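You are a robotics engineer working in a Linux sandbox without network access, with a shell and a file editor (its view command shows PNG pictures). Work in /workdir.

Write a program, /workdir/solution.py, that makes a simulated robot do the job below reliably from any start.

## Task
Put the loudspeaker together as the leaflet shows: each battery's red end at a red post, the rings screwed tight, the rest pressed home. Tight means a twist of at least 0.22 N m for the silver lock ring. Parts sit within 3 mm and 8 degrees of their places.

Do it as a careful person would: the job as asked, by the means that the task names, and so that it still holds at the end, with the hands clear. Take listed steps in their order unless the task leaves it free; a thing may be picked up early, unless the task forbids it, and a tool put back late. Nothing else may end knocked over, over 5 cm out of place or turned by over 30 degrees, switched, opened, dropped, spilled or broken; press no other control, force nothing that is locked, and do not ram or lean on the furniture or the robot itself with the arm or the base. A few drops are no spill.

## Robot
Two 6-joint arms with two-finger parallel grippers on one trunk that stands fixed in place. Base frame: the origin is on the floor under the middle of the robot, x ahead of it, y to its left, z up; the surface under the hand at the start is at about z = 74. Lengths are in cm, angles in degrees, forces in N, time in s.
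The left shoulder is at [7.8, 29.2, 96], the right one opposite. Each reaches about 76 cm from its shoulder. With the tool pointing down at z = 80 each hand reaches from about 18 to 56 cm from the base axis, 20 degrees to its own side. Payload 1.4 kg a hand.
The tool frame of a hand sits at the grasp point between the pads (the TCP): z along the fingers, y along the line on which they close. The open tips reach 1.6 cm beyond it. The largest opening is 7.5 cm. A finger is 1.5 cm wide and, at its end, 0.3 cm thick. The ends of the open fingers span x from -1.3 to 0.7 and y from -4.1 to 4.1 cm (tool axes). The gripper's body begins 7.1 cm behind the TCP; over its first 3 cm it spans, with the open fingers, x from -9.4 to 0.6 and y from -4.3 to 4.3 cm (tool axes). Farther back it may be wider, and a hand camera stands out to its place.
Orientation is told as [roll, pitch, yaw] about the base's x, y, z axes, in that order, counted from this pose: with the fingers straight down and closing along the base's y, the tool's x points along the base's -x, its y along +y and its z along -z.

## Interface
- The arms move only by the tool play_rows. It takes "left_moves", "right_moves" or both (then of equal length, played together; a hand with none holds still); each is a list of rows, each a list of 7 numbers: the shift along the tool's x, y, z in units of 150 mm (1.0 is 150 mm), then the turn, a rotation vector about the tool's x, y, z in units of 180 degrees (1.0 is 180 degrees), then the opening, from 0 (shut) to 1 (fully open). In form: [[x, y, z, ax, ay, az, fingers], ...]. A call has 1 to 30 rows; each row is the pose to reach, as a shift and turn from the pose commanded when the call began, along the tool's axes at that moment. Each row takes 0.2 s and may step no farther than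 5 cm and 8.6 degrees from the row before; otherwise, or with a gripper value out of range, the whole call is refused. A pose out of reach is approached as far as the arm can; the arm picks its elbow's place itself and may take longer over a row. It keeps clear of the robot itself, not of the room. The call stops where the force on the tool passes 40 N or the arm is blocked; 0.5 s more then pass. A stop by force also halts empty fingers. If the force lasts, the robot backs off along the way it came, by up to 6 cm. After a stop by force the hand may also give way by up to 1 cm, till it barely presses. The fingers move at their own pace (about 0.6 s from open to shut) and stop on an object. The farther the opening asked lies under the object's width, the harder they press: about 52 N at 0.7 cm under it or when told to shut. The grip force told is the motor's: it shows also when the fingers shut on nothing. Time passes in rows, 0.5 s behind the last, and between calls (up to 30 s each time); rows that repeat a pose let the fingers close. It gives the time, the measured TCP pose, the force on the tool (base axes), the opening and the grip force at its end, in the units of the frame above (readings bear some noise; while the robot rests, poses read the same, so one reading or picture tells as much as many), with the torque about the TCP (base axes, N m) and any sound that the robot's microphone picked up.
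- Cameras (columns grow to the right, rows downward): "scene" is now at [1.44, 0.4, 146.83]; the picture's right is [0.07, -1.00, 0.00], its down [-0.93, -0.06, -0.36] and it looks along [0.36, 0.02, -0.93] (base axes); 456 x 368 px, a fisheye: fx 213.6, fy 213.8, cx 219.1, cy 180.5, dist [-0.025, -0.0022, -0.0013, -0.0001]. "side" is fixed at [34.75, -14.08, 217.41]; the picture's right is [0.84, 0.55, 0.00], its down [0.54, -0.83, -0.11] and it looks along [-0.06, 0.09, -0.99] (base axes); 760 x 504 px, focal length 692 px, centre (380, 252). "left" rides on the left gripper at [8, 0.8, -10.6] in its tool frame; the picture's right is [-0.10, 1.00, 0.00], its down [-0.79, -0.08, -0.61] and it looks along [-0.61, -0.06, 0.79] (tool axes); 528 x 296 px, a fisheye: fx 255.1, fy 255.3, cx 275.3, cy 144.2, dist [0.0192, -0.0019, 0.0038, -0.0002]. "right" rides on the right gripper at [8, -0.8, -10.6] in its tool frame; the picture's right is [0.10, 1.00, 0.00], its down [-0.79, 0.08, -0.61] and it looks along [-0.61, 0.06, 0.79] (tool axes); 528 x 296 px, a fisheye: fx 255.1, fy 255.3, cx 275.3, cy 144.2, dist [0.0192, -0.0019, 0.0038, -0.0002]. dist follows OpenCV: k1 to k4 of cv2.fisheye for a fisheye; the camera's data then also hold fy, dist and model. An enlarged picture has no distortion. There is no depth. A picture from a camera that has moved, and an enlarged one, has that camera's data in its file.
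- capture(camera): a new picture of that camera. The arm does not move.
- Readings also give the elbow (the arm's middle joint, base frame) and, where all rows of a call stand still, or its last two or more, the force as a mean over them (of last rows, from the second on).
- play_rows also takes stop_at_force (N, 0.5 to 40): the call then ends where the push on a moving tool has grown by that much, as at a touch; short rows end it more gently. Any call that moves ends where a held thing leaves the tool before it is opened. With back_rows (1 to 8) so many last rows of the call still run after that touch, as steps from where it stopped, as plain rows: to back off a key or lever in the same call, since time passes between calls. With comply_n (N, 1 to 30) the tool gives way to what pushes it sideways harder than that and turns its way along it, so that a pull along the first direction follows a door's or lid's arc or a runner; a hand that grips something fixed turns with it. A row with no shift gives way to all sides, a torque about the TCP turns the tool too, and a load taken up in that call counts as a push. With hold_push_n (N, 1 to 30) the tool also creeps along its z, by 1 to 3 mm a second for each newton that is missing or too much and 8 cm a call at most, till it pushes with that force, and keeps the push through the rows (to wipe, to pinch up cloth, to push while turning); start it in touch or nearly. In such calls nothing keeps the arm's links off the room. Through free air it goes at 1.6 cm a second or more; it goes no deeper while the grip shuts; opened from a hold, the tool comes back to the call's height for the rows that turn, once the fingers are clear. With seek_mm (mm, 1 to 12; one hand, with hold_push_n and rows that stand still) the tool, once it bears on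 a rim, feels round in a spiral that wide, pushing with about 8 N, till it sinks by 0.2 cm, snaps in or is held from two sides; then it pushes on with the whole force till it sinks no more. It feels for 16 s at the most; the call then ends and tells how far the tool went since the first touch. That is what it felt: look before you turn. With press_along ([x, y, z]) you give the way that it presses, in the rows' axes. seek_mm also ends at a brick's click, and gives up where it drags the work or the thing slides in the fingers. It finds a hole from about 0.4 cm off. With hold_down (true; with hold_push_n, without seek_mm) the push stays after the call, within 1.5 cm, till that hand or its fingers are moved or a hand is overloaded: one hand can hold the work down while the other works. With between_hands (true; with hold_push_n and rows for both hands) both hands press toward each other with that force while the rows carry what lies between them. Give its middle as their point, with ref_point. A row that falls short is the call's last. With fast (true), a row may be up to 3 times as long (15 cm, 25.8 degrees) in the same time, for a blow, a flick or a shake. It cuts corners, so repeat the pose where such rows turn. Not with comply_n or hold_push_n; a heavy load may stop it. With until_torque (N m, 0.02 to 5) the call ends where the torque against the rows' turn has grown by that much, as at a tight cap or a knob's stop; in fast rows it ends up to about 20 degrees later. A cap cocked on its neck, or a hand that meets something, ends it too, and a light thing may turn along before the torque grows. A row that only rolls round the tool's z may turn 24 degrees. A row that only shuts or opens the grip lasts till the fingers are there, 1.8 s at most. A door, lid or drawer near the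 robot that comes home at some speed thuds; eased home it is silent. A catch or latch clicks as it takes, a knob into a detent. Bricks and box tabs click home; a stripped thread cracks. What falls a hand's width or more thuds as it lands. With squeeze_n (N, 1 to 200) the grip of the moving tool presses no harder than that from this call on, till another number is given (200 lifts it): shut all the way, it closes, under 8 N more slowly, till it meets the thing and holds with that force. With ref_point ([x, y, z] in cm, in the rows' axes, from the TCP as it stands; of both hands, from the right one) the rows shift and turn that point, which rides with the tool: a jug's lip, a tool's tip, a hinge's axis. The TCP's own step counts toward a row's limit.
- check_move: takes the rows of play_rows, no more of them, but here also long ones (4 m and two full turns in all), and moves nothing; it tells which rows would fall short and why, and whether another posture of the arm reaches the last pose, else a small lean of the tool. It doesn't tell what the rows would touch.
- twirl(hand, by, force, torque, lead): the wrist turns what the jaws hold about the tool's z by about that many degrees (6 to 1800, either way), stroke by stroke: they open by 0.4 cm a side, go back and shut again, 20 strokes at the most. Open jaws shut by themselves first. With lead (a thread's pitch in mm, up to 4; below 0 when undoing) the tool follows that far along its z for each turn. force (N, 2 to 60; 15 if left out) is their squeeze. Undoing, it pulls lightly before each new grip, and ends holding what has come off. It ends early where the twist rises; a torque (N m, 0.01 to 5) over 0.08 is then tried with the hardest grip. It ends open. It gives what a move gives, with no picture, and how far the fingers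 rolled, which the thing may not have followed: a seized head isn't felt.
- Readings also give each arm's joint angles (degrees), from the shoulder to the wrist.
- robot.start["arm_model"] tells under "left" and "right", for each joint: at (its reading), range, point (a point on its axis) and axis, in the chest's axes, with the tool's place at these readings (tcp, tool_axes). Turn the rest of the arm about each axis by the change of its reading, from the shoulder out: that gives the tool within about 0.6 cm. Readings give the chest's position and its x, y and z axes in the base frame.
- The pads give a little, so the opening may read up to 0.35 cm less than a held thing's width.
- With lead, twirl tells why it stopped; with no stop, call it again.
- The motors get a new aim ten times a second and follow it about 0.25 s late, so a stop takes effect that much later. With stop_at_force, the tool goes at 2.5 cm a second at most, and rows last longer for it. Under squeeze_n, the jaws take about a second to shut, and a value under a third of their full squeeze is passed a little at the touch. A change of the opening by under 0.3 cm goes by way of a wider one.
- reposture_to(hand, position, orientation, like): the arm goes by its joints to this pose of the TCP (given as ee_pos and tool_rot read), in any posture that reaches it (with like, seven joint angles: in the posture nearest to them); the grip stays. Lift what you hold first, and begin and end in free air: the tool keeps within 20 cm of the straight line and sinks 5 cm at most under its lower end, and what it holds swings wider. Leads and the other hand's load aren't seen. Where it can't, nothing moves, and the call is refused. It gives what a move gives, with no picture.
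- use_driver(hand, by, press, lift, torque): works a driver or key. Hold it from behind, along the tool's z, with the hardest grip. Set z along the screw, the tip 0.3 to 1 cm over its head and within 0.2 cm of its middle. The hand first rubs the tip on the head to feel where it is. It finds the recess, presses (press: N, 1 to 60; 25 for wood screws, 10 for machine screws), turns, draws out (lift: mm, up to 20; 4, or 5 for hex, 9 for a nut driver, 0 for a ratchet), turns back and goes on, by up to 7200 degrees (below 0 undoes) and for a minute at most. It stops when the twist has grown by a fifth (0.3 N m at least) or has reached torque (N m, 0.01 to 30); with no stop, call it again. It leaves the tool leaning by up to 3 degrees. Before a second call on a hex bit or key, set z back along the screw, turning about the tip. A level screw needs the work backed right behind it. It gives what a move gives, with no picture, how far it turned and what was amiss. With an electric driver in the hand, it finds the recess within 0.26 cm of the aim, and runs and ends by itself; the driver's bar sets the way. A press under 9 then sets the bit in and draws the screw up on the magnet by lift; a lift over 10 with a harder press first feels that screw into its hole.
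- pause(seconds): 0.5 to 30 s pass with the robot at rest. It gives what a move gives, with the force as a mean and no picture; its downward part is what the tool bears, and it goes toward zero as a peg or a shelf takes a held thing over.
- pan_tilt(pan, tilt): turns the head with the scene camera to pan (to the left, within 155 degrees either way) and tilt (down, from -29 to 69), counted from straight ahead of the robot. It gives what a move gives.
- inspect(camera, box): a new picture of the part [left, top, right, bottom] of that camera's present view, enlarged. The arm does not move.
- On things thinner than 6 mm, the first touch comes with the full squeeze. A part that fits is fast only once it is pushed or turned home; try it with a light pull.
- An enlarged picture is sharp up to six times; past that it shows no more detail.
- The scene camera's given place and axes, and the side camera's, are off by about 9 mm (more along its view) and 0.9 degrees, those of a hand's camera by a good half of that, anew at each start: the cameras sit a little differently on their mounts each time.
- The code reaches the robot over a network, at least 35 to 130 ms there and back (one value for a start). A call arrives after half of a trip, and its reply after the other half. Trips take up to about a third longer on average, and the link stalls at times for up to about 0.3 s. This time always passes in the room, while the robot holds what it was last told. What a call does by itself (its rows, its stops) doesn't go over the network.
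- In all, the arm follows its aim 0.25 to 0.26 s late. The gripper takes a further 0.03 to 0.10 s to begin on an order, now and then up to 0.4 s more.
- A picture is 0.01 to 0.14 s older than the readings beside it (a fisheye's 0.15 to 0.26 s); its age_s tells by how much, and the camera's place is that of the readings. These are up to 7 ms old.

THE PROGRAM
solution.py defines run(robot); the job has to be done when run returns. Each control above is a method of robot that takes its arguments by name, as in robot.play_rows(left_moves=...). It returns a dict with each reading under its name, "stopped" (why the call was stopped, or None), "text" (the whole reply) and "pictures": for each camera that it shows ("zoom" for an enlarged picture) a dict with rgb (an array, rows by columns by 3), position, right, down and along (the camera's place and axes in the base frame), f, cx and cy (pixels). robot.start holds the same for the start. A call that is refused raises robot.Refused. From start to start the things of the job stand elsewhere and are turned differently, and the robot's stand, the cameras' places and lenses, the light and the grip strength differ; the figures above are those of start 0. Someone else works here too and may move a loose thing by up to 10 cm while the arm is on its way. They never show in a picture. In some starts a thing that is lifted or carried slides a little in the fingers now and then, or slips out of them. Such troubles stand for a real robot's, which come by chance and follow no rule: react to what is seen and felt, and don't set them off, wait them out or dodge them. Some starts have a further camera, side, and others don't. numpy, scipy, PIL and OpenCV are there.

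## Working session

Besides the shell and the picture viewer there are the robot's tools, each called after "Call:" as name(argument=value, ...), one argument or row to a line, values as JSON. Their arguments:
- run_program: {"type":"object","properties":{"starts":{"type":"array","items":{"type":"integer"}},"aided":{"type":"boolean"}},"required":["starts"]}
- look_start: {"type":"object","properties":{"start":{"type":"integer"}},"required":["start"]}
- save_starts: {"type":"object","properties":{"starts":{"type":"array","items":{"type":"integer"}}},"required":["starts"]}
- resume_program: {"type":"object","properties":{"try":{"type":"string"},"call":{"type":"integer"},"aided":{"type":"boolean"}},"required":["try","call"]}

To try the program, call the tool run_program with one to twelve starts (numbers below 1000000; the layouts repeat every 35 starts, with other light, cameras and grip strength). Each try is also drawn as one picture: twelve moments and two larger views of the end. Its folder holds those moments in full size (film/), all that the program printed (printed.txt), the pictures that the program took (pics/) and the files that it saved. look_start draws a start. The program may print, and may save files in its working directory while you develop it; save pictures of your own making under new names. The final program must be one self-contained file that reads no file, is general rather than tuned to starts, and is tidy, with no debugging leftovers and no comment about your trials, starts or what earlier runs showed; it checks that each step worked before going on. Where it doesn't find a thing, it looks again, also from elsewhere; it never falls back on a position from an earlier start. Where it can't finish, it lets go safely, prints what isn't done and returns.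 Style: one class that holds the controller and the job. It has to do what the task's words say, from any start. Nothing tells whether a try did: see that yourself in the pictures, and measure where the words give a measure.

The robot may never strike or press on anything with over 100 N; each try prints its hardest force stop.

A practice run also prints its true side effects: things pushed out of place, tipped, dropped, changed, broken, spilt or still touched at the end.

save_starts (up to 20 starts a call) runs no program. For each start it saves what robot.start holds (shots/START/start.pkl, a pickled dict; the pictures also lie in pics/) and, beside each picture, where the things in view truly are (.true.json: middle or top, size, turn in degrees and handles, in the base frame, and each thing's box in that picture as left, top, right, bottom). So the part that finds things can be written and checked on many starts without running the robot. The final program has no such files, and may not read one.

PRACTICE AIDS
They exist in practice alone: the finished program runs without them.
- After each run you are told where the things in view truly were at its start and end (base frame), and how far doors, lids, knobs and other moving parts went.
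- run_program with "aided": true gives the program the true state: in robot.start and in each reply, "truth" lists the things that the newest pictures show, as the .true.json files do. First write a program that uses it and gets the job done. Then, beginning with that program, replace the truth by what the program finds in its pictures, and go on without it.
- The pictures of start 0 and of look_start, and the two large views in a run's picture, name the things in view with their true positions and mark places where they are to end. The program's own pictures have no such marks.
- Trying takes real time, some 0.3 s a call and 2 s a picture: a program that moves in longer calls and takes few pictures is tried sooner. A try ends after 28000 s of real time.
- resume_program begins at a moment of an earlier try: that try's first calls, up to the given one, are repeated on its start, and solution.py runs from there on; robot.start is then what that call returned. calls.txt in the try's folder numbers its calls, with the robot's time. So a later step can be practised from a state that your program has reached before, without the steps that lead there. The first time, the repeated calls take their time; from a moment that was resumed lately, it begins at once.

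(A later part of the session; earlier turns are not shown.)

```bash
cd /workdir; cat src/35* src/40*
```

```text
# ---------------------------------------------------------------- heights and clearance

CELL = 0.125
MAP_CORNER, MAP_SIZE = np.array([0.0, -70.0]), (760, 1120)
MARGINS = (0.04, 0.15, 0.3, 0.6, 1.2, 2.4)
CROWDING = (np.inf, 3.0, 1.0, 0.4, 0.15, 0.0)
PLATFORM_FRONT, PLATFORM_TOP = 16.9, 85.4


def cells_of(points):
    cell = ((points[..., :2] - MAP_CORNER) / CELL).astype(np.int32)
    return cell[..., 0].clip(0, MAP_SIZE[0] - 1), cell[..., 1].clip(0, MAP_SIZE[1] - 1)


def widened(heights, radius):
    size = 2 * int(round(radius / CELL)) + 1
    return cv2.dilate(heights, cv2.getStructuringElement(cv2.MORPH_ELLIPSE, (size, size)))


def relief(ground, things):
    """Height maps of the ground with the things on it, one for each margin of safety."""
    sure, loose = ground.copy(), np.zeros_like(ground)
    for thing in things:
        points = apply(thing.pose, shape_of(thing.kind).skin)
        np.maximum.at(sure if thing.seated else loose, cells_of(points), points[:, 2])
    heights = np.maximum(sure, widened(loose, 0.25))
    return np.array([widened(heights, margin) + np.float32(margin) for margin in MARGINS])


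def gaps(heights, tools, points):
    """The least height of points, carried by each of a stack of tool poses, over a height map."""
    spots = np.einsum('nij,pj->npi', tools[:, :3, :3].astype(np.float32), points.astype(np.float32), optimize=True)
    spots += tools[:, None, :3, 3].astype(np.float32)
    return (spots[..., 2] - heights[cells_of(spots)]).min(1)


def crowding_cost(arm, maps, tools, narrow, wide):
    """How close the hand comes to anything at each pose; infinite where it would touch."""
    cost = np.zeros(len(tools))
    for points, spare in zip(hand_points(arm, narrow, wide), (0, 2)):
        near = np.flatnonzero(np.isfinite(cost))
        for level in range(4 - spare // 2, -1, -1):
            near = near[gaps(maps[level + spare], tools[near], points) < 0] if len(near) else near
            cost[near] += CROWDING[level]
    return cost


def body_clearance(hand, tools):
    """How far a hand keeps from the robot's platform and from its own shoulder."""
    x, y, z = np.moveaxis(tools[..., :3, :3] @ HAND_CORNERS.T + tools[..., :3, 3:], -2, 0)
    platform = np.maximum(x - PLATFORM_FRONT + (y / 30) ** 2, z - PLATFORM_TOP)
    return np.minimum(np.minimum(platform, x - 5), np.hypot(x - 6, y - 30 * SIDES[hand]) - 5.8).min(-1)


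def posture_cost(arm, tools):
    """How awkward each of a stack of tool poses is for an arm; infinite where it is out of reach."""
    true = solve_joints(arm.name, shift(-arm.errors[BASE]) @ tools)
    read = true - joint_errors(arm, true)
    room = np.minimum(read - JOINT_LOW, JOINT_HIGH - read)
    room[:, 2] = np.minimum(room[:, 2], true[:, 2] - JOINT_LOW[2])
    cost = np.sum((1 - room / [12, 12, 35, 12, 12, 25]).clip(0) ** 2 * [2, 2, 4, 2, 2, 2], -1)
    lean = np.degrees(np.arcsin(-tools[:, 2, 0].clip(-1, 1)))
    cost += ((lean - 12) / 22) ** 2 + (tools[:, 2, 1] / 0.3) ** 2 + ((12 - room[:, 2]) / 4).clip(0) ** 2
    cost[(room.min(-1) < 2) | (tools[:, 2, 2] > -0.45)] = np.inf
    near = np.flatnonzero(np.isfinite(cost) & (tools[:, 0, 3] < 42))
    clearance = np.minimum(body_clearance(arm.name, forward(arm.name, read[near])),
                           body_clearance(arm.name, tools[near]) + 2)
    cost[near] += np.where(clearance < 1.9, np.inf, np.interp(clearance, (1.9, 3.2, 5), (7, 1.5, 0)))
    return cost


def way_out(tools):
    """The direction in which the jaws leave a thing: as nearly upward as their faces allow."""
    closing = tools[..., :3, 1]
    return unit(Z - closing * closing[..., 2:])


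def blindness_cost(arm, maps, tools, above):
    """How deep the line from the camera, in the poses above, to the grasp runs through things or the platform."""
    eyes, aims = (above @ arm.mount)[:, :3, 3], tools[:, :3, 3] + tools[:, :3, 2]
    lines = aims + np.linspace(0.08, 0.95, 15)[:, None, None] * (eyes - aims)
    in_platform = np.minimum(PLATFORM_FRONT + 0.5 - lines[..., 0], PLATFORM_TOP - lines[..., 2])
    return 2.5 * np.maximum(maps[0][cells_of(lines)] - lines[..., 2], in_platform).max(0).clip(0, 2)


def mishap_cost(arm, tools):
    """What counts against poses like those in which the arm has met a setback in this step."""
    cost = np.zeros(len(tools))
    for pose in arm.mishaps:
        unlikeness = 3 - np.sum(tools[:, :3, :3] * pose[:3, :3], (1, 2))
        cost += 4 * np.exp(-unlikeness / 0.19) * (np.linalg.norm(tools[:, :3, 3] - pose[:3, 3], axis=1) < 7)
    return cost


def stance_cost(arm, maps, tools, width, spare):
    """The cost of working at each tool pose with the jaws `spare` wider than a thing."""
    above = tools.copy()
    above[:, :3, 3] += 2.5 * way_out(tools)
    cost = np.maximum(posture_cost(arm, tools), posture_cost(arm, above))
    able = np.flatnonzero(np.isfinite(cost))
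    cost[able] += crowding_cost(arm, maps, tools[able], width, min(width + spare, 7.5))
    able = np.flatnonzero(np.isfinite(cost))
    cost[able] += blindness_cost(arm, maps, tools[able], above[able]) + mishap_cost(arm, tools[able])
    return cost


# ---------------------------------------------------------------- grasps

FINGERTIP = np.array([0.45, 0, 1.6])
ATTITUDES = np.array([tool_attitude(yaw, tilt, roll) for yaw in range(-120, 121, 10)
                      for tilt in range(0, 61, 5) for roll in (0, -8, 8, -16, 16, -24, 24)])


@lru_cache(None)
def grasps_of(kind):
    """Ways to hold a part: tool poses in its frame, with their widths and costs."""
    specks = shape_of(kind).specks
    tools, widths, costs = [], [], []
    for pinch in PARTS[kind].holds:
        across, along = pinch.reach
        patch = np.array([(x, 0, z) for x in np.linspace(-across, across, 15 if across else 1)
                          for z in np.linspace(-along, along, 15)])
        for swung in range(-180, 180, 6 if len(pinch.frames) < 3 else 9):
            attitude = turn(Y, swung) @ TOOL_DOWN
            for tool, cost in pinches(attitude, patch, pinch.reach):
                for frame in pinch.frames:
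                    local = apply(inverse(frame @ tool), specks)
                    beside = np.abs(local[:, 1]) - pinch.width / 2
                    if not np.any((beside > 0.08) & (beside < 2) & (depth_in_finger(local) > -0.15)):
                        tools.append(frame @ tool)
                        widths.append(pinch.width)
                        costs.append(1.5 * (cost + pinch.cost))
    return Record(tools=np.array(tools), widths=np.array(widths), costs=np.array(costs), rough=False)


def pinches(attitude, patch, reach):
    """Places of the tool, at one attitude, at which the pads cover enough of a patch."""
    found = {}
    for down in (Z, -Z, X, -X):
        ahead = -down @ attitude[:3, 2]
        if ahead < 0.55:
            continue
        aside = np.cross(Y, down)
        tip = attitude[:3, :3] @ [0.05 - 0.45 * down @ attitude[:3, 0], 0, 1.6]
        half, broad = np.abs(down)[[0, 2]] @ reach, np.abs(aside)[[0, 2]] @ reach
        for offset in (0,) if broad < 1 else (0, broad - 0.6, 0.6 - broad):
            for depth in (0.3, 0.45, 0.6, 0.8, 1.1, 1.5):
                tool = shift(down * (half - depth) + aside * offset - tip) @ attitude
                local = apply(inverse(tool), patch)
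                inside = depth_in_finger(local) * (local[:, 0] > -1.0)
                if inside.max() > 0.15 and depth < 2 * half + 0.85:
                    span = length(np.ptp(local[inside > 0.05], axis=0))
                    cost = 0.12 / inside.max() ** 2 * 0.5 + 0.5 / (span + 0.1) + 0.2 * abs(offset)
                    found[depth, offset, tuple(down)] = tool, cost
    return found.values()


def facing_axes(kind, closings):
    """For directions in a part's frame, the nearest ones along which jaws lie flat on it."""
    sideways = closings * [1, 1, 0]
    if len(PARTS[kind].spins) < 3:
        sideways *= np.abs(sideways) == np.abs(sideways).max(-1, keepdims=True)
    endwise = np.abs(closings[..., 2:]) > np.linalg.norm(sideways, axis=-1, keepdims=True)
    return unit(np.where(endwise, closings * Z, sideways))


def rough_grasps(arm, thing):
    """Grasps with the jaws askew to a part, for one that lies where no square grasp reaches."""
    shape = shape_of(thing.kind)
    size, top = shape.high - shape.low, apply(thing.pose, shape.points)[:, 2].max()
    lengthwise = np.eye(3)[size.argmax()] * (size.max() - np.median(size)) / 2
    aims = apply(thing.pose, shape.middle + np.outer((0, -1, 1), lengthwise))
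    aims = np.vstack([aims, np.maximum(aims, [-np.inf, -np.inf, top - 0.55])])
    tools = np.vstack([shift(aim) @ ATTITUDES @ shift(-0.1, 0, -1.3) for aim in aims])
    costs = np.repeat([6, 7, 7, 7.5, 8.5, 8.5], len(ATTITUDES))
    postures, tools = posture_cost(arm, tools), inverse(thing.pose) @ tools
    closings = tools[:, :3, 1]
    skew = np.degrees(np.arccos(np.sum(closings * facing_axes(thing.kind, closings), 1).clip(0, 1)))
    costs = costs + (skew / 16) ** 2
    best = np.argsort(postures + costs)[:min(600, np.isfinite(postures).sum())]
    tools, costs = tools[best], costs[best]
    local = np.einsum('nji,npj->npi', tools[:, :3, :3], shape.specks - tools[:, None, :3, 3])
    sides = np.where(depth_in_finger(local) > -0.25, local[..., 1], np.nan)
    low, high = np.fmin.reduce(sides, 1), np.fmax.reduce(sides, 1)
    tools[:, :3, 3] += tools[:, :3, 1] * (low + high)[:, None] / 2
    fits = high - low < 6.2
    return Record(tools=tools[fits], widths=np.ceil(5 * (high - low)[fits]) / 5, costs=costs[fits], rough=True)


def squared(kind, grip):
    """The pose of a part in the hand once the jaws have turned it square to them."""
    face = grip[:3, :3] @ facing_axes(kind, grip[1, :3])
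    grip = shift(Z) @ swing(face, Y) @ shift(-Z) @ grip
    return shift(0, -apply(grip, shape_of(kind).middle)[1], 0) @ grip


# ---------------------------------------------------------------- seating

HANDY_SPOTS = [(33, 0), (44, 0), (34, 20), (34, -20), (46, 20), (46, -20)]
DETOUR = 12.0
PATIENCE = 4500.0
NUDGES = [(0, 0), (0, 0), (0.13, 0), (-0.13, 0), (0, 0.1), (0, -0.1)]
SCREW_STEP, THREAD, TIGHT = 8, 730, 0.34


def open_way(grasps, costs):
    """A way that leaves it for later where the part is laid down."""
    return Record(grasps=grasps, costs=costs, poses=[None] * len(costs), final=np.zeros(len(costs), bool))


def wiggles(force):
    """Rows of sideways force and of twist that work a caught part into its seat."""
    steps = np.arange(16)
    sways = np.c_[np.cos(steps * np.pi / 4), np.sin(steps * np.pi / 4), 0.08 * np.sin(steps * np.pi / 4)]
    return [*(force * sways * np.minimum((steps + 2) / 8, 1)[:, None]), (0, 0, 0), (0, 0, 0)]


def deviation(kind, pose, seat):
    """How far a part is beside its seat and over it, and by how many degrees it is turned."""
    middle = shape_of(kind).middle
    off = apply(pose, middle) - apply(seat, middle)
    spins = PARTS[kind].spins
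    degrees = angle(pose[:3, 2], seat[:3, 2]) if len(spins) > 2 else min(apart(pose, spun)[1] for spun in seat @ spins)
    return length(off[:2]), off[2], degrees


def nearly_seated(kind, pose, seat):
    aside, high, degrees = deviation(kind, pose, seat)
    return aside < 0.6 and high < max(PARTS[kind].entry, 0.5) and degrees < 15


# ---------------------------------------------------------------- recognising parts

HUES = {TEAL: (185, 22, 0.22), BLUE: (227, 16, 0.1), PURPLE: (265, 18, 0.22), RED: (2, 12, 0.38),
        ORANGE: (25, 11, 0.3), YELLOW: (48, 11, 0.42)}
CLEAREST_FIRST = 'baffle', 'battery', 'bumper', 'board', 'grille', 'woofer', 'ring', 'knob', 'tweeter', 'tube'
FLAT_KINDS = 'ring', 'grille'
PLATFORM = box_corners((5, PLATFORM_FRONT), (-44, 44), (80, PLATFORM_TOP))
STEP = 0.25
PLAN_GRID = np.stack(np.meshgrid(np.arange(12, 88, STEP), np.arange(-62, 62, STEP), [MAT + 0.4], indexing='ij'), -1)[:, :, 0]


def balance(view, case):
    """The gains that give the mat round the case its usual colour in a view."""
    spots = [(x, y, 0) for x in range(-14, 7) for y in range(-20, 21) if abs(x) > 4 or abs(y) > 13]
    pixels = project(view, apply(case, spots))[None]
    colours = sample(view.image, pixels)[sample(view.usable, pixels, 0) > 0.99]
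    level = np.median(colours / colours.sum(1, keepdims=True), 0) * np.percentile(colours.sum(1), 70)
    return (PALETTE[GROUND] / level).astype(np.float32)


def colour_maps(image, with_glare=True):
    """For each colour of the palette, where a balanced picture shows it."""
    hue, saturation, value = cv2.split(cv2.cvtColor(image, cv2.COLOR_RGB2HSV))
    maps = np.zeros((len(PALETTE),) + hue.shape, np.float32)
    for colour, (middle, half, least) in HUES.items():
        maps[colour] = (np.abs(wrap(hue - middle)) < half) & (saturation > least)
    glare = ((value - 225) / 25).clip(0, 0.7) * (saturation < 0.3)
    plain = 1 - maps.max(0) * (value > 50) * (saturation > 0.33)
    maps = np.maximum(maps, glare * with_glare)
    maps[DARK] = ((140 - value) / 40).clip(0, 1) * plain - (1 - plain) * (value > 110)
    maps[LIGHT], maps[METAL] = plain * (value / 80).clip(0, 1), plain
    return maps


def slide_colours(patch, maps, shape, pose, margin):
    """The share of a model's picture that has the right colour, for every shift of it."""
    half = shape.radius * patch.f / length(apply(pose, shape.middle) - patch.pose[:3, 3])
    steps = np.linspace(-half, half, 26)
    pixels = np.stack(np.meshgrid(steps, steps), -1).reshape(-1, 2) + project(patch, apply(pose, shape.middle))
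    into = inverse(pose)
    colours = cast(shape, apply(into, patch.pose[:3, 3]), sight_lines(patch, pixels) @ into[:3, :3].T)
    pixels, colours = pixels[colours != AIR], colours[colours != AIR]
    weights = np.where(colours == METAL, 0.3, 1) / np.sqrt(np.bincount(colours)[colours])
    return slide(maps, colours, pixels, weights / weights.sum(), margin)


def resting_poses(kind, step=None):
    """The ways in which a part can lie on a flat top, with its middle at the origin."""
    spec, shape = PARTS[kind], shape_of(kind)
    lies = [turn(X, tilt) for tilt in spec.rests] + [turn(Y, 90)] * (len(spec.spins) == 2)
    return [turn(Z, bearing) @ lie @ shift(-shape.middle) for lie in lies
            for bearing in range(0, 360 if abs(lie[2, 2]) < 0.99 else 360 // len(spec.spins),
                                 step or min(15, int(45 / shape.radius)))]


def nearest_rest(kind, pose):
    """The resting pose that is turned least from a pose."""
    return min(resting_poses(kind, 5), key=lambda rest: deviation(kind, rest, pose)[2])


def tilted(kind, pose, axis, degrees):
    return motion_about(apply(pose, shape_of(kind).middle), np.r_[0, 0, 0, unit(axis) * np.radians(degrees)]) @ pose


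def leanings(kind, pose, degrees):
    return [tilted(kind, pose, turn(Z, bearing)[:3, 0], degrees) for bearing in range(0, 360, 90)]


def turned_over(kind, pose):
    return tilted(kind, pose, pose[:3, 0], 180)


def grounded(kind, pose, heights, direction=-Z):
    """The pose moved along a direction as far as the part can go without sinking into a height map."""
    poses = np.array([shift(direction * distance) @ pose for distance in np.arange(7, -9, -0.04)])
    points = shape_of(kind).points
    return poses[(gaps(heights, poses, points[::len(points) // 600 + 1]) > -0.02).argmax()]


def unevenness(kind, pose, heights):
    return np.ptp(heights[cells_of(apply(pose, shape_of(kind).specks))])


def part_edges(kind, pose, others, backdrop=GROUND):
    """The edge source of a part at about this pose among other things."""
    shape, middle = shape_of(kind), apply(pose, shape_of(kind).middle)
    screens = [(shape_of(t.kind), inverse(pose) @ t.pose) for t in others
               if length(middle_of(t) - middle) < shape_of(t.kind).radius + shape.radius + 1]
    return edge_source([(shape, np.eye(4))], screens, backdrop)


def barred(things, origins, directions):
    """Which rays meet one of the things."""
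    met = np.zeros(len(directions), bool)
    for thing in things:
        into = inverse(thing.pose)
        met |= cast(shape_of(thing.kind), apply(into, origins), directions @ into[:3, :3].T) != AIR
    return met


def covered(view, things, depth):
    """Where in a view the robot's platform stands in the way, or one of the things nearer than `depth`."""
    rows, columns = view.usable.shape
    grid = np.stack(np.meshgrid(np.arange(4, columns, 8), np.arange(4, rows, 8)), -1)
    eye, lines = view.pose[:3, 3], sight_lines(view, grid.reshape(-1, 2))
    distance = (PLATFORM_TOP - eye[2]) / np.minimum(lines[:, 2], -1e-3)
    hidden = (distance > 0) & (eye[0] + distance * lines[:, 0] < PLATFORM_FRONT + 0.3)
    hidden |= barred(things, eye + depth * lines, -lines)
    hidden = ndimage.binary_dilation(hidden.reshape(grid.shape[:2]))
    return cv2.resize(hidden.astype(np.float32), (columns, rows))


def evidence(view, kind, pose, others):
    """The length of edge that speaks for a pose at close sight, less what speaks against it."""
    edges_at = part_edges('bumper with seam' if kind == 'bumper' else kind, pose, others)
    fit = fit_pose(view, edges_at, pose, covariance(0.05, 0.5), 0.05, shape_of(kind).middle)
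    return (fit.support - 0.25) * fit.length - 6 * oddness(kind, pose)


def hardly_seen(kind, fit):
    return fit.length < 1.8 * shape_of(kind).radius


def judged(view, kind, fit):
    """A fit with the share of the right colours added to its merit."""
    shape = shape_of(kind)
    patch = look_at(view, apply(fit.pose, shape.middle), shape.radius + 0.3, shape.radius / 30)
    maps = np.where(patch.usable > 0.99, colour_maps(patch.image), 0.5)
    fit.colour = float(slide_colours(patch, maps, shape, fit.pose, 0)[0, 0])
    fit.merit += 0.5 * (fit.colour - 1) - 0.3 * max(0.0, 0.6 - fit.share)
    return fit


def likely_poses(view, kind, poses, doubt, others, count):
    """The few unlike poses that match a picture best, each swung about the camera by up to `doubt` cm."""
    shape, eye = shape_of(kind), view.pose[:3, 3]
    step = 0.06 + shape.radius / 80
    patch = look_at(view, apply(poses[0], shape.middle), shape.radius + doubt + 1, step)
    edges, margin = edge_maps(patch), int(doubt / step)
    colours = np.where(patch.usable > 0.99, colour_maps(patch.image), np.float32(0.3))
    found = []
    for pose in poses:
        scores = slide_edges(patch, edges, moved_edges(part_edges(kind, pose, others), pose, eye), margin)
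        scores += 0.3 * slide_colours(patch, colours, shape, pose, margin)
        row, column = np.unravel_index(scores.argmax(), scores.shape)
        line = sight_lines(patch, patch.centre + [column - margin, row - margin])
        found.append((scores.max(), shift(eye) @ swing(patch.pose[:3, 2], line) @ shift(-eye) @ pose))
    kept = []
    for _, pose in sorted(found, key=lambda item: -item[0]):
        new_rest = all(abs(pose[2, 2] - other[2, 2]) > 0.2 for other in kept)
        if new_rest or (len(kept) < count and all(apart(pose, other)[1] > 25 for other in kept)):
            kept.append(pose)
    return kept


def oddness(kind, pose):
    """What it counts against a pose that the part is not in its usual attitude."""
    degrees = abs(angle(pose[:3, 2], Z) - PARTS[kind].rests[0])
    return 0.05 * round(degrees / 100 + 0.1) + 0.15 * (kind in FLAT_KINDS and 40 < degrees < 140)


def recognise(view, kind, point, doubt, heights, others):
    """The best fit of a part that rests somewhere near a point."""
    shape, sight = shape_of(kind), unit(point - view.pose[:3, 3])

    def refined(pose, tilt, enough=0.0):
        pose, spread = grounded(kind, pose, heights, sight), covariance(0.4, (tilt, tilt, 8))
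        fit = best_fit(view, part_edges(kind, pose, others), [pose], spread, 0.25, shape.middle, pose, enough)
        fit.pose, fit.tilt = grounded(kind, fit.pose, heights, sight), tilt
        fit.merit -= oddness(kind, fit.pose)
        return judged(view, kind, fit)

    poses = [shift(point) @ pose for pose in resting_poses(kind)]
    fits = [refined(pose, 1.5) for pose in likely_poses(view, kind, poses, doubt, others, 3)]
    for fit in sorted(fits, key=lambda fit: -fit.merit)[:2]:
        if fit.merit > 0.25 and unevenness(kind, fit.pose, widened(heights, 0.4)) > 0.3:
            leaning = likely_poses(view, kind, leanings(kind, fit.pose, min(20, 70 / shape.radius)), 0.6, others, 2)
            fits += [refined(pose, 10) for pose in [fit.pose, *leaning]]
    fits += [refined(fit.pose, fit.tilt, 0.85) for fit in sorted(fits, key=lambda fit: -fit.merit)[:2] if fit.merit > 0.45]
    return max(fits, key=lambda fit: fit.merit)


def inset(view, point):
    """How far a point lies inside a picture, in pixels."""
    pixel = project(view, point)
    return np.minimum(pixel, np.array(view.usable.shape[::-1]) - pixel).min(-1)


def plan_view(views):
    """The bench as seen from straight above, and where it is in view."""
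    image, best = np.zeros(PLAN_GRID.shape, np.float32), np.zeros(PLAN_GRID.shape[:2])
    for view in views:
        pixels = project(view, PLAN_GRID)
        merit = inset(view, PLAN_GRID) * (sample(view.usable, pixels, 0) > 0.99)
        image[merit > best] = sample(cv2.GaussianBlur(view.image, (0, 0), 0.8), pixels)[merit > best]
        best = np.maximum(best, merit)
    return image, best > 0


def peaks(values, radius, count):
    """The points of the plan view at which values form the clearest spots of about this radius."""
    sigma = 0.6 * radius / STEP
    xx, yy, xy = (ndimage.gaussian_filter(values.astype(np.float32), sigma, order) for order in ((2, 0), (0, 2), (1, 1)))
    spots = -(xx + yy) / 2 - 0.9 * np.hypot((xx - yy) / 2, xy)
    tops = np.argwhere((spots == ndimage.maximum_filter(spots, int(3 * sigma))) & (spots > 0.03 * spots.max()))
    return [PLAN_GRID[tuple(top)] for top in tops[np.argsort(-spots[tuple(tops.T)])][:count]]


def likely_places(views, kind, allowed):
    """Where the part's colours show, or for a colourless part, where there are curved edges."""
    image, seen = plan_view(views)
    marks = PARTS[kind].marks
    if marks:
        values = sum(colour_maps(image, False)[mark].clip(0) * (0.3 if mark == DARK else 1) for mark in marks)
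        values = ndimage.median_filter(values, min(9, int(0.55 * shape_of(kind).radius / STEP)))
    else:
        values = np.sqrt(cv2.cornerMinEigenVal(contrast_scale(image).mean(2), 5).clip(0))
        seen = ndimage.binary_erosion(seen, iterations=4)
    return peaks(values * seen * allowed, 0.7 * shape_of(kind).radius, 10)


def leaflet_foot(views, case):
    """The frame, x pointing away, of the dark line on which the leaflet leans behind the case."""
    grey = contrast_scale(plan_view(views)[0]).mean(2)
    ridge = np.minimum(np.roll(grey, 3, 0), np.roll(grey, -3, 0)) - grey
    yaws = np.arange(-15, 15.1, 0.5)
    lines = [case @ shift(x, 0, 0) @ turn(Z, yaw) for x in np.arange(10, 26, STEP) for yaw in yaws]

    def darkness(lines, spots):
        points = np.array([apply(line, np.outer(spots, Y)) for line in lines])
        return sample(ridge, ((points - PLAN_GRID[0, 0]) / STEP)[..., 1::-1])

    strength = np.percentile(darkness(lines, np.arange(-12, 12.1)), 35, axis=1)
    near = (strength >= 0.6 * strength.max()).argmax()
    line = lines[near + strength[near:near + 3 * len(yaws)].argmax()]
    lines = [line @ shift(0, y, 0) for y in range(-14, 15)]
    return lines[darkness(lines, np.arange(-LEAFLET, LEAFLET)).clip(0, strength.max()).mean(1).argmax()]


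def ground_map(case, leaflet):
    """Heights of the table and of what is fixed round the jig: mat, part stands, trays and leaflet."""
    cells = np.stack(np.meshgrid(*map(np.arange, MAP_SIZE), indexing='ij'), -1)
    points = np.dstack([(cells + 0.5) * CELL + MAP_CORNER, np.zeros(MAP_SIZE)])
    x, y, _ = np.moveaxis(apply(inverse(case), points), -1, 0)
    ground = np.full(MAP_SIZE, TABLE, np.float32)
    for (near, far), (inner, outer), top in FIXTURES:
        ground[(x > near) & (x < far) & (np.abs(y) >= inner) & (np.abs(y) < outer)] = MAT + top
    behind, aside, _ = np.moveaxis(apply(inverse(leaflet), points), -1, 0)
    return np.maximum(ground, (TABLE + (3 * behind + 1).clip(0, 30)) * (np.abs(aside) < LEAFLET + 1.5)).astype(np.float32)
```

```bash
cd /workdir; cat src/50*
```

```text
# ---------------------------------------------------------------- the controller and the job

ROW_UNITS = np.repeat([15, np.pi], 3)


class Setback(Exception):
    """A step did not work out; the job looks again and tries anew."""


class Stopped(Setback):
    """The robot ended a move before its end."""


def read_pose(reply, hand):
    pose = shift(reply[hand + '_ee_pos'])
    pose[:3, :3] = Rotation.from_euler('xyz', reply[hand + '_tool_rot'], degrees=True).as_matrix()
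    return pose @ TOOL_DOWN


def new_arm(hand, start):
    pose, lens = read_pose(start, hand), start['pictures'][hand]
    return Record(name=hand, lens=lens, mount=inverse(pose) @ view_of(lens).pose, gains=np.ones(3, np.float32),
                  command=pose, unchecked=np.inf, joints=read_joints(start, hand), told=start[hand + '_joint angles'],
                  way=np.ones(6, int), extra_lead=np.zeros((2, 6)),
                  errors=np.zeros(len(ERROR_SPREAD)), doubt=np.diag(ERROR_SPREAD ** 2),
                  opening=7.5, width=7.5, held=None, parked=False, mishaps=[])


def lead_of(arm, joints, way):
    """How far the command has to be ahead of joints that move in these directions."""
    return way * friction(joints) + arm.extra_lead[(way + 1) // 2, range(6)]


def learn_lead(arm, goal, moved):
    """Corrects the leads of the joints that moved by what they fell short of a goal."""
    arm.extra_lead[(arm.way + 1) // 2, range(6)] += moved * LEARNING * (goal - arm.joints).clip(-0.6, 0.6)
    arm.extra_lead = arm.extra_lead.clip(-1, 1)


def idle_aim(arm):
    """The command under which no joint strains against its friction."""
    return arm.joints + arm.extra_lead.mean(0)


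def new_thing(kind, pose, spread=None):
    """A thing on the bench: loose with the covariance of its pose, or else seated.  `grip` is its pose in a hand."""
    return Record(kind=kind, pose=pose, spread=spread, seated=spread is None, grip=None, width=0.0, snapped=False)


class Assembler:
    def __init__(self, robot):
        self.robot = robot
        self.arms = [new_arm(hand, robot.start) for hand in SIDES]
        self.ground = np.full(MAP_SIZE, MAT, np.float32)
        self.maps = relief(self.ground, [])
        self.head = self.case = None
        self.things, self.steps, self.doubted, self.twists = [], [], [], []
        self.sounds, self.clock = '', 0.0

    # ------------------------------------------------------------ moving

    def note(self, reply):
        """Takes the readings of a reply into the state of both arms."""
        for arm in self.arms:
            joints = read_joints(reply, arm.name)
            travel, arm.joints = np.abs(joints - arm.joints).sum(), joints
            keep = np.ones(len(ERROR_SPREAD))
            keep[REMAINDER] = np.exp(-(travel / 50) ** 2 - 0.02 * min(travel, 1))
            arm.errors *= keep
            arm.doubt = arm.doubt * np.outer(keep, keep) + np.diag((1 - keep ** 2) * ERROR_SPREAD ** 2)
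            arm.width, arm.told = reply[arm.name + '_width'], reply[arm.name + '_joint angles']
            if reply['stopped']:
                arm.command, arm.unchecked = read_pose(reply, arm.name), np.inf
        self.sounds, self.clock = self.sounds + str(reply.get('heard') or ''), reply['t']
        return reply

    def send(self, arm, commands, openings=None, **options):
        """Plays commanded poses, dividing long steps.  Tells whether they all ran."""
        steps, last = [], arm.command
        for pose, opening in zip(commands, openings or [arm.opening] * len(commands)):
            distance, degrees = apart(last, pose)
            count = int(max(distance / 4.8, degrees / 8.2)) + 1
            steps += [(between(last, pose, (k + 1) / count), opening) for k in range(count)]
            last = pose
        while steps:
            rows = []
            while steps and len(rows) < 30:
                row = untwist(inverse(arm.command) @ steps[0][0]) / ROW_UNITS
                if rows and (length(row[3:]) > 0.9 or length(row[3:] - rows[-1][3:6]) > 8.5 / 180):
                    break
                last, arm.opening = steps.pop(0)
                rows.append([*row.tolist(), min(max(float(arm.opening) / 7.5, 0.0), 1.0)])
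            arm.command, arm.unchecked = last, arm.unchecked + 1
            reply = self.note(self.robot.play_rows(**{arm.name + '_moves': rows}, **options))
            if reply['stopped'] or 'out of reach' in reply['text']:
                arm.command, arm.unchecked = read_pose(reply, arm.name), np.inf
                return False
        return True

    def aim(self, arm, aims, openings=None, **options):
        """Commands joint angles, one set a row."""
        if not self.send(arm, forward(arm.name, np.array(aims)), openings, **options):
            raise Stopped('the arm was stopped')

    def drive(self, arm, path, rest=2, free=True):
        """Takes the joints through readings, leading each by its friction, which it learns in free air."""
        aim, at, run = idle_aim(arm), arm.joints, np.zeros(6)
        aims = []
        for goal in path:
            moving = np.abs(goal - at) > 0.03
            way = np.where(moving, np.sign(goal - at), arm.way).astype(int)
            run = run * (way == arm.way) + moving * np.abs(goal - at)
            arm.way, at = way, np.where(moving, goal, at)
            aim = np.where(moving, at + lead_of(arm, at, way), aim)
            aims.append(aim)
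        arm.parked = False
        self.aim(arm, aims + aims[-1:] * rest)
        if free:
            learn_lead(arm, at, run > 0.8 * RUN_UP)

    def follow(self, arm, path, rest=2, free=True):
        """Takes the true tool through poses."""
        self.drive(arm, [read_joints_for(arm, pose) for pose in path], rest, free)

    def line(self, arm, goal, speed):
        """Poses from the tool's present one straight to `goal`, at so many cm a second."""
        start = true_tool(arm)
        distance, degrees = apart(start, goal)
        count = int(max(distance, degrees / 4) / (0.2 * speed)) + 1
        return [between(start, goal, (k + 1) / count) for k in range(count)]

    def stroke(self, arm, step):
        """Turns some joints by small angles.  They back off first, since a joint at rest sticks."""
        moving, goal = step != 0, arm.joints + step
        effects = joint_effects(arm, true_tool(arm)[:3, 3])
        arm.way = np.where(moving & (np.abs(effects[2]) > 0.03), -np.sign(effects[2]), arm.way).astype(int)
        aim = np.where(moving, goal + lead_of(arm, goal, arm.way), idle_aim(arm))
        back = aim - moving * arm.way * (1.3 * (2 * friction(goal) + RUN_UP) + (step * arm.way).clip(0) / 2)
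        self.aim(arm, [back, aim, aim])
        learn_lead(arm, goal, moving)

    def settle(self, arm, goal, across, upward, degrees=1.5, point=(0, 0, 1.5), tries=6):
        """Brings a point of the tool to rest at its place in `goal`, within the given tolerances.

        Sideways the aim is the arc on which the shoulder alone would lower the point.
        """
        if apart(true_tool(arm), goal)[0] > 0.9 or apart(true_tool(arm), goal)[1] > 3.5:
            self.follow(arm, self.line(arm, goal, 3.0))
        for attempt in range(tries + 1):
            tool = true_tool(arm)
            effects = joint_effects(arm, apply(tool, point))
            scale = np.diag(1 / np.r_[across, across, upward, np.radians(np.broadcast_to(degrees, 3))])
            scale[:2, 2] = -effects[:2, 1] / effects[2, 1] / across
            miss, effects = scale @ motion_between(point, tool, goal), scale @ effects
            worst = max(length(miss[:2]), abs(miss[2]), length(miss[3:]))
            if worst < 1 + attempt / 10 or attempt == tries:
                return attempt
            self.stroke(arm, fewest_joints(effects, miss))

    def lower(self, arm, depth):
        """Lets the tool down by the shoulder alone, so that the other joints keep their aim."""
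        step = -np.eye(6)[1] * depth / joint_effects(arm, true_tool(arm)[:3, 3])[2, 1]
        self.drive(arm, [arm.joints + step * share for share in (0.4, 0.7, 1)], rest=1, free=False)

    def bear(self, arm, goal, point, force, depth=0.0, sways=((0, 0, 0),) * 3):
        """Pushes a point of the tool down its line in `goal`: by `depth`, and by winding up the soft joints.

        Each sway is a row with a sideways force and a torque about the vertical added.
        Gives the height of the point over its place in `goal`.
        """
        height = (apply(true_tool(arm), point) - apply(goal, point))[2]
        pose = shift(0, 0, height - depth) @ goal
        step, effects = read_joints_for(arm, pose) - arm.joints, joint_effects(arm, apply(pose, point))
        back, forth = (lead_of(arm, arm.joints, np.full(6, way)) for way in (-1, 1))
        aims = []
        for x, y, torque in sways:
            push = step + np.degrees(np.array([x / 100, y / 100, -force / 100, 0, 0, torque]) @ effects) / STIFFNESS
            aims.append(idle_aim(arm) + push + (forth - back) / 2 * np.tanh(2 * push / friction(arm.joints)))
        self.aim(arm, [(solve_joints(arm.name, arm.command) + aims[0]) / 2] + aims[1:])
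        return (apply(true_tool(arm), point) - apply(goal, point))[2] + GIVE * force

    def ease(self, arm):
        """Takes all push off the tool where it stands."""
        command = forward(arm.name, idle_aim(arm))
        self.send(arm, [between(arm.command, command, share) for share in (0.35, 0.7, 1, 1)])

    def raised(self, arm, pose, lift):
        """A pose so much higher, drawn in toward the shoulder as far as the arm needs for that."""
        inward = unit((pose[:3, 3] - [6, 30 * SIDES[arm.name], 0]) * [-1, -1, 0])
        for pull in np.arange(0, 15, 0.5):
            higher = shift(lift * Z + pull * inward) @ pose
            if true_joints_for(arm, higher)[2] - max(arm.errors[2], 0) > JOINT_LOW[2] + 4:
                break
        return higher

    def travel(self, arm, goal):
        """Takes the hand, and what it holds, over everything in the way to a pose."""
        self.renew_command(arm)
        start, end = true_joints(arm), true_joints_for(arm, goal)
        shares = np.linspace(0, 1, int(np.abs(end - start).max() / 4.5) + 2)
        poses = shift(arm.errors[BASE]) @ forward(arm.name, start + np.outer(shares, end - start))
        points = np.vstack(hand_points(arm, 0.0, round(arm.width, 0)))
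        if arm.held:
            points = np.vstack([points, apply(arm.held.grip, shape_of(arm.held.kind).specks)])
        needed = poses[:, 2, 3] - gaps(self.maps[-1], poses, points)
        needed = ndimage.maximum_filter1d(needed, 3)
        needed = np.minimum(np.maximum.accumulate(needed), np.maximum.accumulate(needed[::-1])[::-1])
        path = [self.raised(arm, pose, max(0, height - pose[2, 3])) for pose, height in zip(poses, needed)]
        rise = self.line(arm, path[0], 10) + path[:1] if needed[0] > poses[0, 2, 3] + 0.3 else []
        count = int(apart(path[-1], goal)[0] / 1.5) + 1
        sink = [between(path[-1], goal, k / count) for k in range(count + 1)]
        arm.extra_lead *= np.exp(-np.abs(end - start).sum() / 150)
        self.follow(arm, rise + path[1:] + sink)

    def renew_command(self, arm):
        """Sets the commanded pose outright after a stop or many calls, since rows only add to it."""
        if arm.unchecked > 12:
            angles = Rotation.from_matrix((arm.command @ TOOL_DOWN)[:3, :3]).as_euler('xyz', degrees=True)
            try:
                reply = self.robot.reposture_to(hand=arm.name, position=arm.command[:3, 3].tolist(),
                                                orientation=angles.tolist(), like=list(arm.told))
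            except self.robot.Refused:
                return
            arm.unchecked = 0
            self.note(reply)

    def set_jaws(self, arm, *openings, **options):
        for _ in range(3):
            if self.send(arm, [arm.command] * (len(openings) + 1), [*openings, openings[-1]], **options):
                return

    def snap_heard(self):
        return self.sounds.rfind('snap') > self.sounds.rfind('pop')

    def park(self, arm):
        if not arm.parked:
            side = SIDES[arm.name]
            self.travel(arm, shift(23, 42 * side, 97) @ tool_attitude(30 * side, 0))
            arm.parked = True

    def engage(self, arm):
        """Clears the table of the other arm."""
        for other in self.arms:
            if other is not arm:
                self.park(other)

    def withdraw(self, arm, distance):
        """Takes the hand straight away from what it touched."""
        tool = true_tool(arm)
        goal = self.raised(arm, shift(distance * way_out(tool)) @ tool, 0)
        self.follow(arm, self.line(arm, goal, 4.0), rest=1)

    def remap(self, without=None):
        """Makes the height maps anew.  Round a thing that is left out, the ground counts as no lower than its foot."""
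        ground = self.ground.copy()
        if without and without.grip is None and not without.seated:
            row, column = map(int, cells_of(middle_of(without)))
            near = ground[max(row - 40, 0):row + 40, max(column - 40, 0):column + 40]
            np.maximum(near, min(apply(without.pose, shape_of(without.kind).points)[:, 2].min(), MAT), near)
        self.maps = relief(ground, [t for t in self.things if t is not without and t.grip is None])

    # ------------------------------------------------------------ looking with the hands

    def hand_view(self, arm, point, radius, subject=None):
        """An enlarged picture round a point, in the tool's frame.

        The gripper and the platform are masked, and so is whatever stands before the thing that is its subject.
        """
        local = apply(inverse(true_tool(arm) @ arm.mount), point)
        box = zoom_box(arm.lens, local, np.arctan(radius / length(local)), 88)
        view = seen_from(view_of(self.robot.inspect(camera=arm.name, box=box)['pictures']['zoom']), arm.mount)
        view.image *= arm.gains
        screens = [thing for thing in self.things if subject and thing is not subject and thing.grip is None]
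        depth = length(local) - (0.8 * shape_of(subject.kind).radius if subject else 0)
        view.usable -= covered(seen_from(view, true_tool(arm) @ arm.mount), screens, depth)
        mask_convex(view, gripper_pieces(arm.width), 3)
        return view

    def calibrate_mount(self, arm, opening):
        """Finds where the camera sits on the hand from the outline of the fingers."""
        self.set_jaws(arm, opening)
        view = self.hand_view(arm, true_tool(arm)[:3, 3], 4.8)
        view.usable[:] = 1
        edges = finger_edges(arm.width)
        guesses = [shift(unit(arm.mount[:3, 3]) * d) for d in np.arange(-2, 2.1, 0.5)]
        fits = [fit_pose(view, lambda eye: edges, guess, covariance(0.6, 0.5), 0.2, prior=np.eye(4))
                for guess in search_pose(view, lambda eye: edges, guesses, (0, 0, 0), 4, 1.5, 0.05)[:3]]
        fit = max(fits, key=lambda fit: fit.merit)
        if fit.support > 0.75:
            arm.mount = inverse(fit.pose) @ arm.mount
        return fit.support > 0.75

    def hand_spread(self, arm, point):
        effects = error_effects(arm, point)
        return effects @ arm.doubt @ effects.T + covariance(0.03, 0.1)

    def absorb(self, arm, fit, expected, pivot, spread):
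        """Shares what a fit differs from the expected pose between the arm's errors and the thing's pose."""
        point = apply(expected, pivot)
        effects, total = error_effects(arm, point), self.hand_spread(arm, point) + spread
        relative = inverse(true_tool(arm)) @ fit.pose
        gain = arm.doubt @ effects.T
        arm.errors = arm.errors - gain @ np.linalg.solve(total, motion_between(pivot, expected, fit.pose))
        arm.doubt = arm.doubt - gain @ fit.information @ np.linalg.inv(np.eye(6) + total @ fit.information) @ gain.T
        if not spread.any():
            arm.errors[REMAINDER] += motion_between((0, 0, 0), true_tool(arm), expected @ inverse(relative))
        return true_tool(arm) @ relative

    def fix_on_kit(self, arm, view, point):
        """Corrects the hand's pose by where the picture shows the case and what is seated in it."""
        view = seen_from(view, view.pose)
        if arm.held:
            mask_convex(view, [apply(arm.held.grip, shape_of(arm.held.kind).specks)], 4)
        view.pose = true_tool(arm) @ arm.mount
        eye, into = view.pose[:3, 3], inverse(self.case.pose)
        bodies, screens = ([(shape_of(t.kind), into @ t.pose) for t in self.things
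                            if t.grip is None and t.seated == seated] for seated in (True, False))
        edges_at, pivot = edge_source(bodies, screens), apply(into, point)
        spread = self.hand_spread(arm, point)
        doubt = np.sqrt(np.trace(spread[:3, :3]))
        fit = fit_pose(view, edges_at, self.case.pose, spread, min(0.1 + doubt, 0.4), pivot)
        if fit.support < 0.78 or doubt > 0.5:
            guesses = [shift(point + unit(eye - point) * d) @ turn(eye - point, a) @ shift(-point) @ self.case.pose
                       for a in np.array([0, -1, 1, -2, 2]) * min(2 * doubt, 3) for d in np.array([0, -1, 1]) * min(doubt, 1.2)]
            starts = search_pose(view, edges_at, guesses, pivot, 13, min(1 + 2 * doubt, 5), 0.15)[:3]
            fit = max(fit, best_fit(view, edges_at, [fit.pose, *starts], spread, 0.3, pivot, self.case.pose),
                      key=lambda fit: fit.merit)
        if fit.support < 0.58:
            return False
        self.absorb(arm, fit, self.case.pose, pivot, np.zeros((6, 6)))
        return True

    def locate_hand(self, arm, view, point):
        if not self.fix_on_kit(arm, view, point):
            raise Setback('the case is not recognised')

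    def calibrate(self, arm):
        """Learns an arm's errors from a few looks at the case."""
        if not any(self.calibrate_mount(arm, opening) for opening in (4.0, 2.5, 5.5)):
            print(f'The {arm.name} fingers are not recognised; trusting the place given for the camera.')
        middle, side = self.case.pose[:3, 3], SIDES[arm.name]
        for ahead, aside, yaw, tilt in (-6, 3, 10, 35), (-9, 12, -30, 15), (-7, 8, -70, 30):
            self.travel(arm, self.raised(arm, shift(middle + [ahead, aside * side, 12]) @ tool_attitude(yaw * side, tilt), 0))
            view = self.hand_view(arm, middle, 13)
            if self.fix_on_kit(arm, view, middle):
                arm.gains = arm.gains * balance(seen_from(view, true_tool(arm) @ arm.mount), self.case.pose) ** 0.7
        self.park(arm)

    def fit_in_hand(self, arm, view, search):
        thing, shape = arm.held, shape_of(arm.held.kind)
        edges_at, pivot = edge_source([(shape, np.eye(4))], backdrop=AIR), apply(inverse(thing.grip), Z)
        spread = covariance((0.15, 0.08, 0.15), (2, 4, 3))
        fit = fit_pose(view, edges_at, thing.grip, spread, 0.15, pivot)
        if search and fit.support < 0.75:
            guesses = [thing.grip] + [shift(Z) @ turn(axis, degrees) @ shift(-Z) @ thing.grip
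                                      for axis, steps in ((Y, (8, 16, 26, 38)), (Z, (8, 16, 26)), (X, (10, 20)))
                                      for step in steps for degrees in (-step, step)]
            starts = search_pose(view, edges_at, guesses, pivot, min(shape.radius, 7), 1.0, 0.06)[:3]
            fit = best_fit(view, edges_at, [fit.pose, *starts], spread * 4, 0.15, pivot, thing.grip, 0.75)
        return fit

    def fix_in_hand(self, arm):
        """Measures how the held part sits in the fingers."""
        thing, shape = arm.held, shape_of(arm.held.kind)
        if arm.width < thing.width - 0.6:
            raise Setback(f'the {thing.kind} is not in the hand')
        view = self.hand_view(arm, apply(true_tool(arm) @ thing.grip, shape.middle), shape.radius + 0.6, thing)
        fit = self.fit_in_hand(arm, view, True)
        if hardly_seen(thing.kind, fit):
            return
        if fit.support < 0.42:
            raise Setback(f'the {thing.kind} does not sit in the fingers as it should')
        thing.grip = fit.pose

    def fix_on_thing(self, arm, thing, anew=False):
        """Measures where a loose part lies before the hand; `anew` also tries the other ways it might lie."""
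        kind, shape, point = thing.kind, shape_of(thing.kind), middle_of(thing)
        total = self.hand_spread(arm, point) + thing.spread
        doubt = min(np.sqrt(np.trace(total[:3, :3])), 1.2)
        view = self.hand_view(arm, point, shape.radius + 1 + 2 * doubt, thing)
        view.pose = true_tool(arm) @ arm.mount
        others, sight = [t for t in self.things if t.seated], unit(point - view.pose[:3, 3])

        def refined(starts, prior, spread):
            fit = best_fit(view, part_edges(kind, starts[0], others), starts, spread, 0.2, shape.middle, prior, 0.75)
            fit.merit -= oddness(kind, fit.pose)
            return judged(view, kind, fit)

        starts = [thing.pose]
        if anew or doubt > 0.3:
            poses = [shift(sight * doubt * step) @ thing.pose for step in (0, -0.6, 0.6, -1.3, 1.3)]
            starts += likely_poses(view, kind, poses, 1 + 2 * doubt, others, 1)
        fit = refined(starts, thing.pose, total)
        if anew and fit.merit < 0.85:
            centre = apply(fit.pose, shape.middle) if fit.merit > 0.4 else point
            poses = [shift(centre) @ pose for pose in resting_poses(kind)] + leanings(kind, fit.pose, min(18, 60 / shape.radius))
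            for pose in likely_poses(view, kind, poses, 1 + 2 * doubt, others, 3):
                prior = shift(point - apply(pose, shape.middle)) @ pose
                other = refined([pose], prior, total + covariance(0.3, 8))
                if other.merit > fit.merit + 0.03:
                    fit, thing.pose, thing.spread = other, prior, covariance(0.5, 10)
        if anew and len(PARTS[kind].rests) > 2:
            prior = turned_over(kind, thing.pose)
            other = refined([turned_over(kind, fit.pose)], prior, total + covariance(0.1, 3))
            if evidence(view, kind, other.pose, others) > evidence(view, kind, fit.pose, others) + 0.2 + 0.02 * fit.length:
                fit, thing.pose = other, prior
        if hardly_seen(kind, fit):
            if anew:
                raise Setback(f'the {kind} is hidden from the hand')
            return
        if (fit.merit if anew else fit.support) < 0.42:
            self.doubted.append((kind, point))
            raise Setback(f'the {kind} is not where it was')
        thing.pose = self.absorb(arm, fit, thing.pose, shape.middle, thing.spread)
        thing.spread = np.linalg.inv(np.linalg.inv(thing.spread) + fit.information) + covariance(0.05, 0.5)
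```

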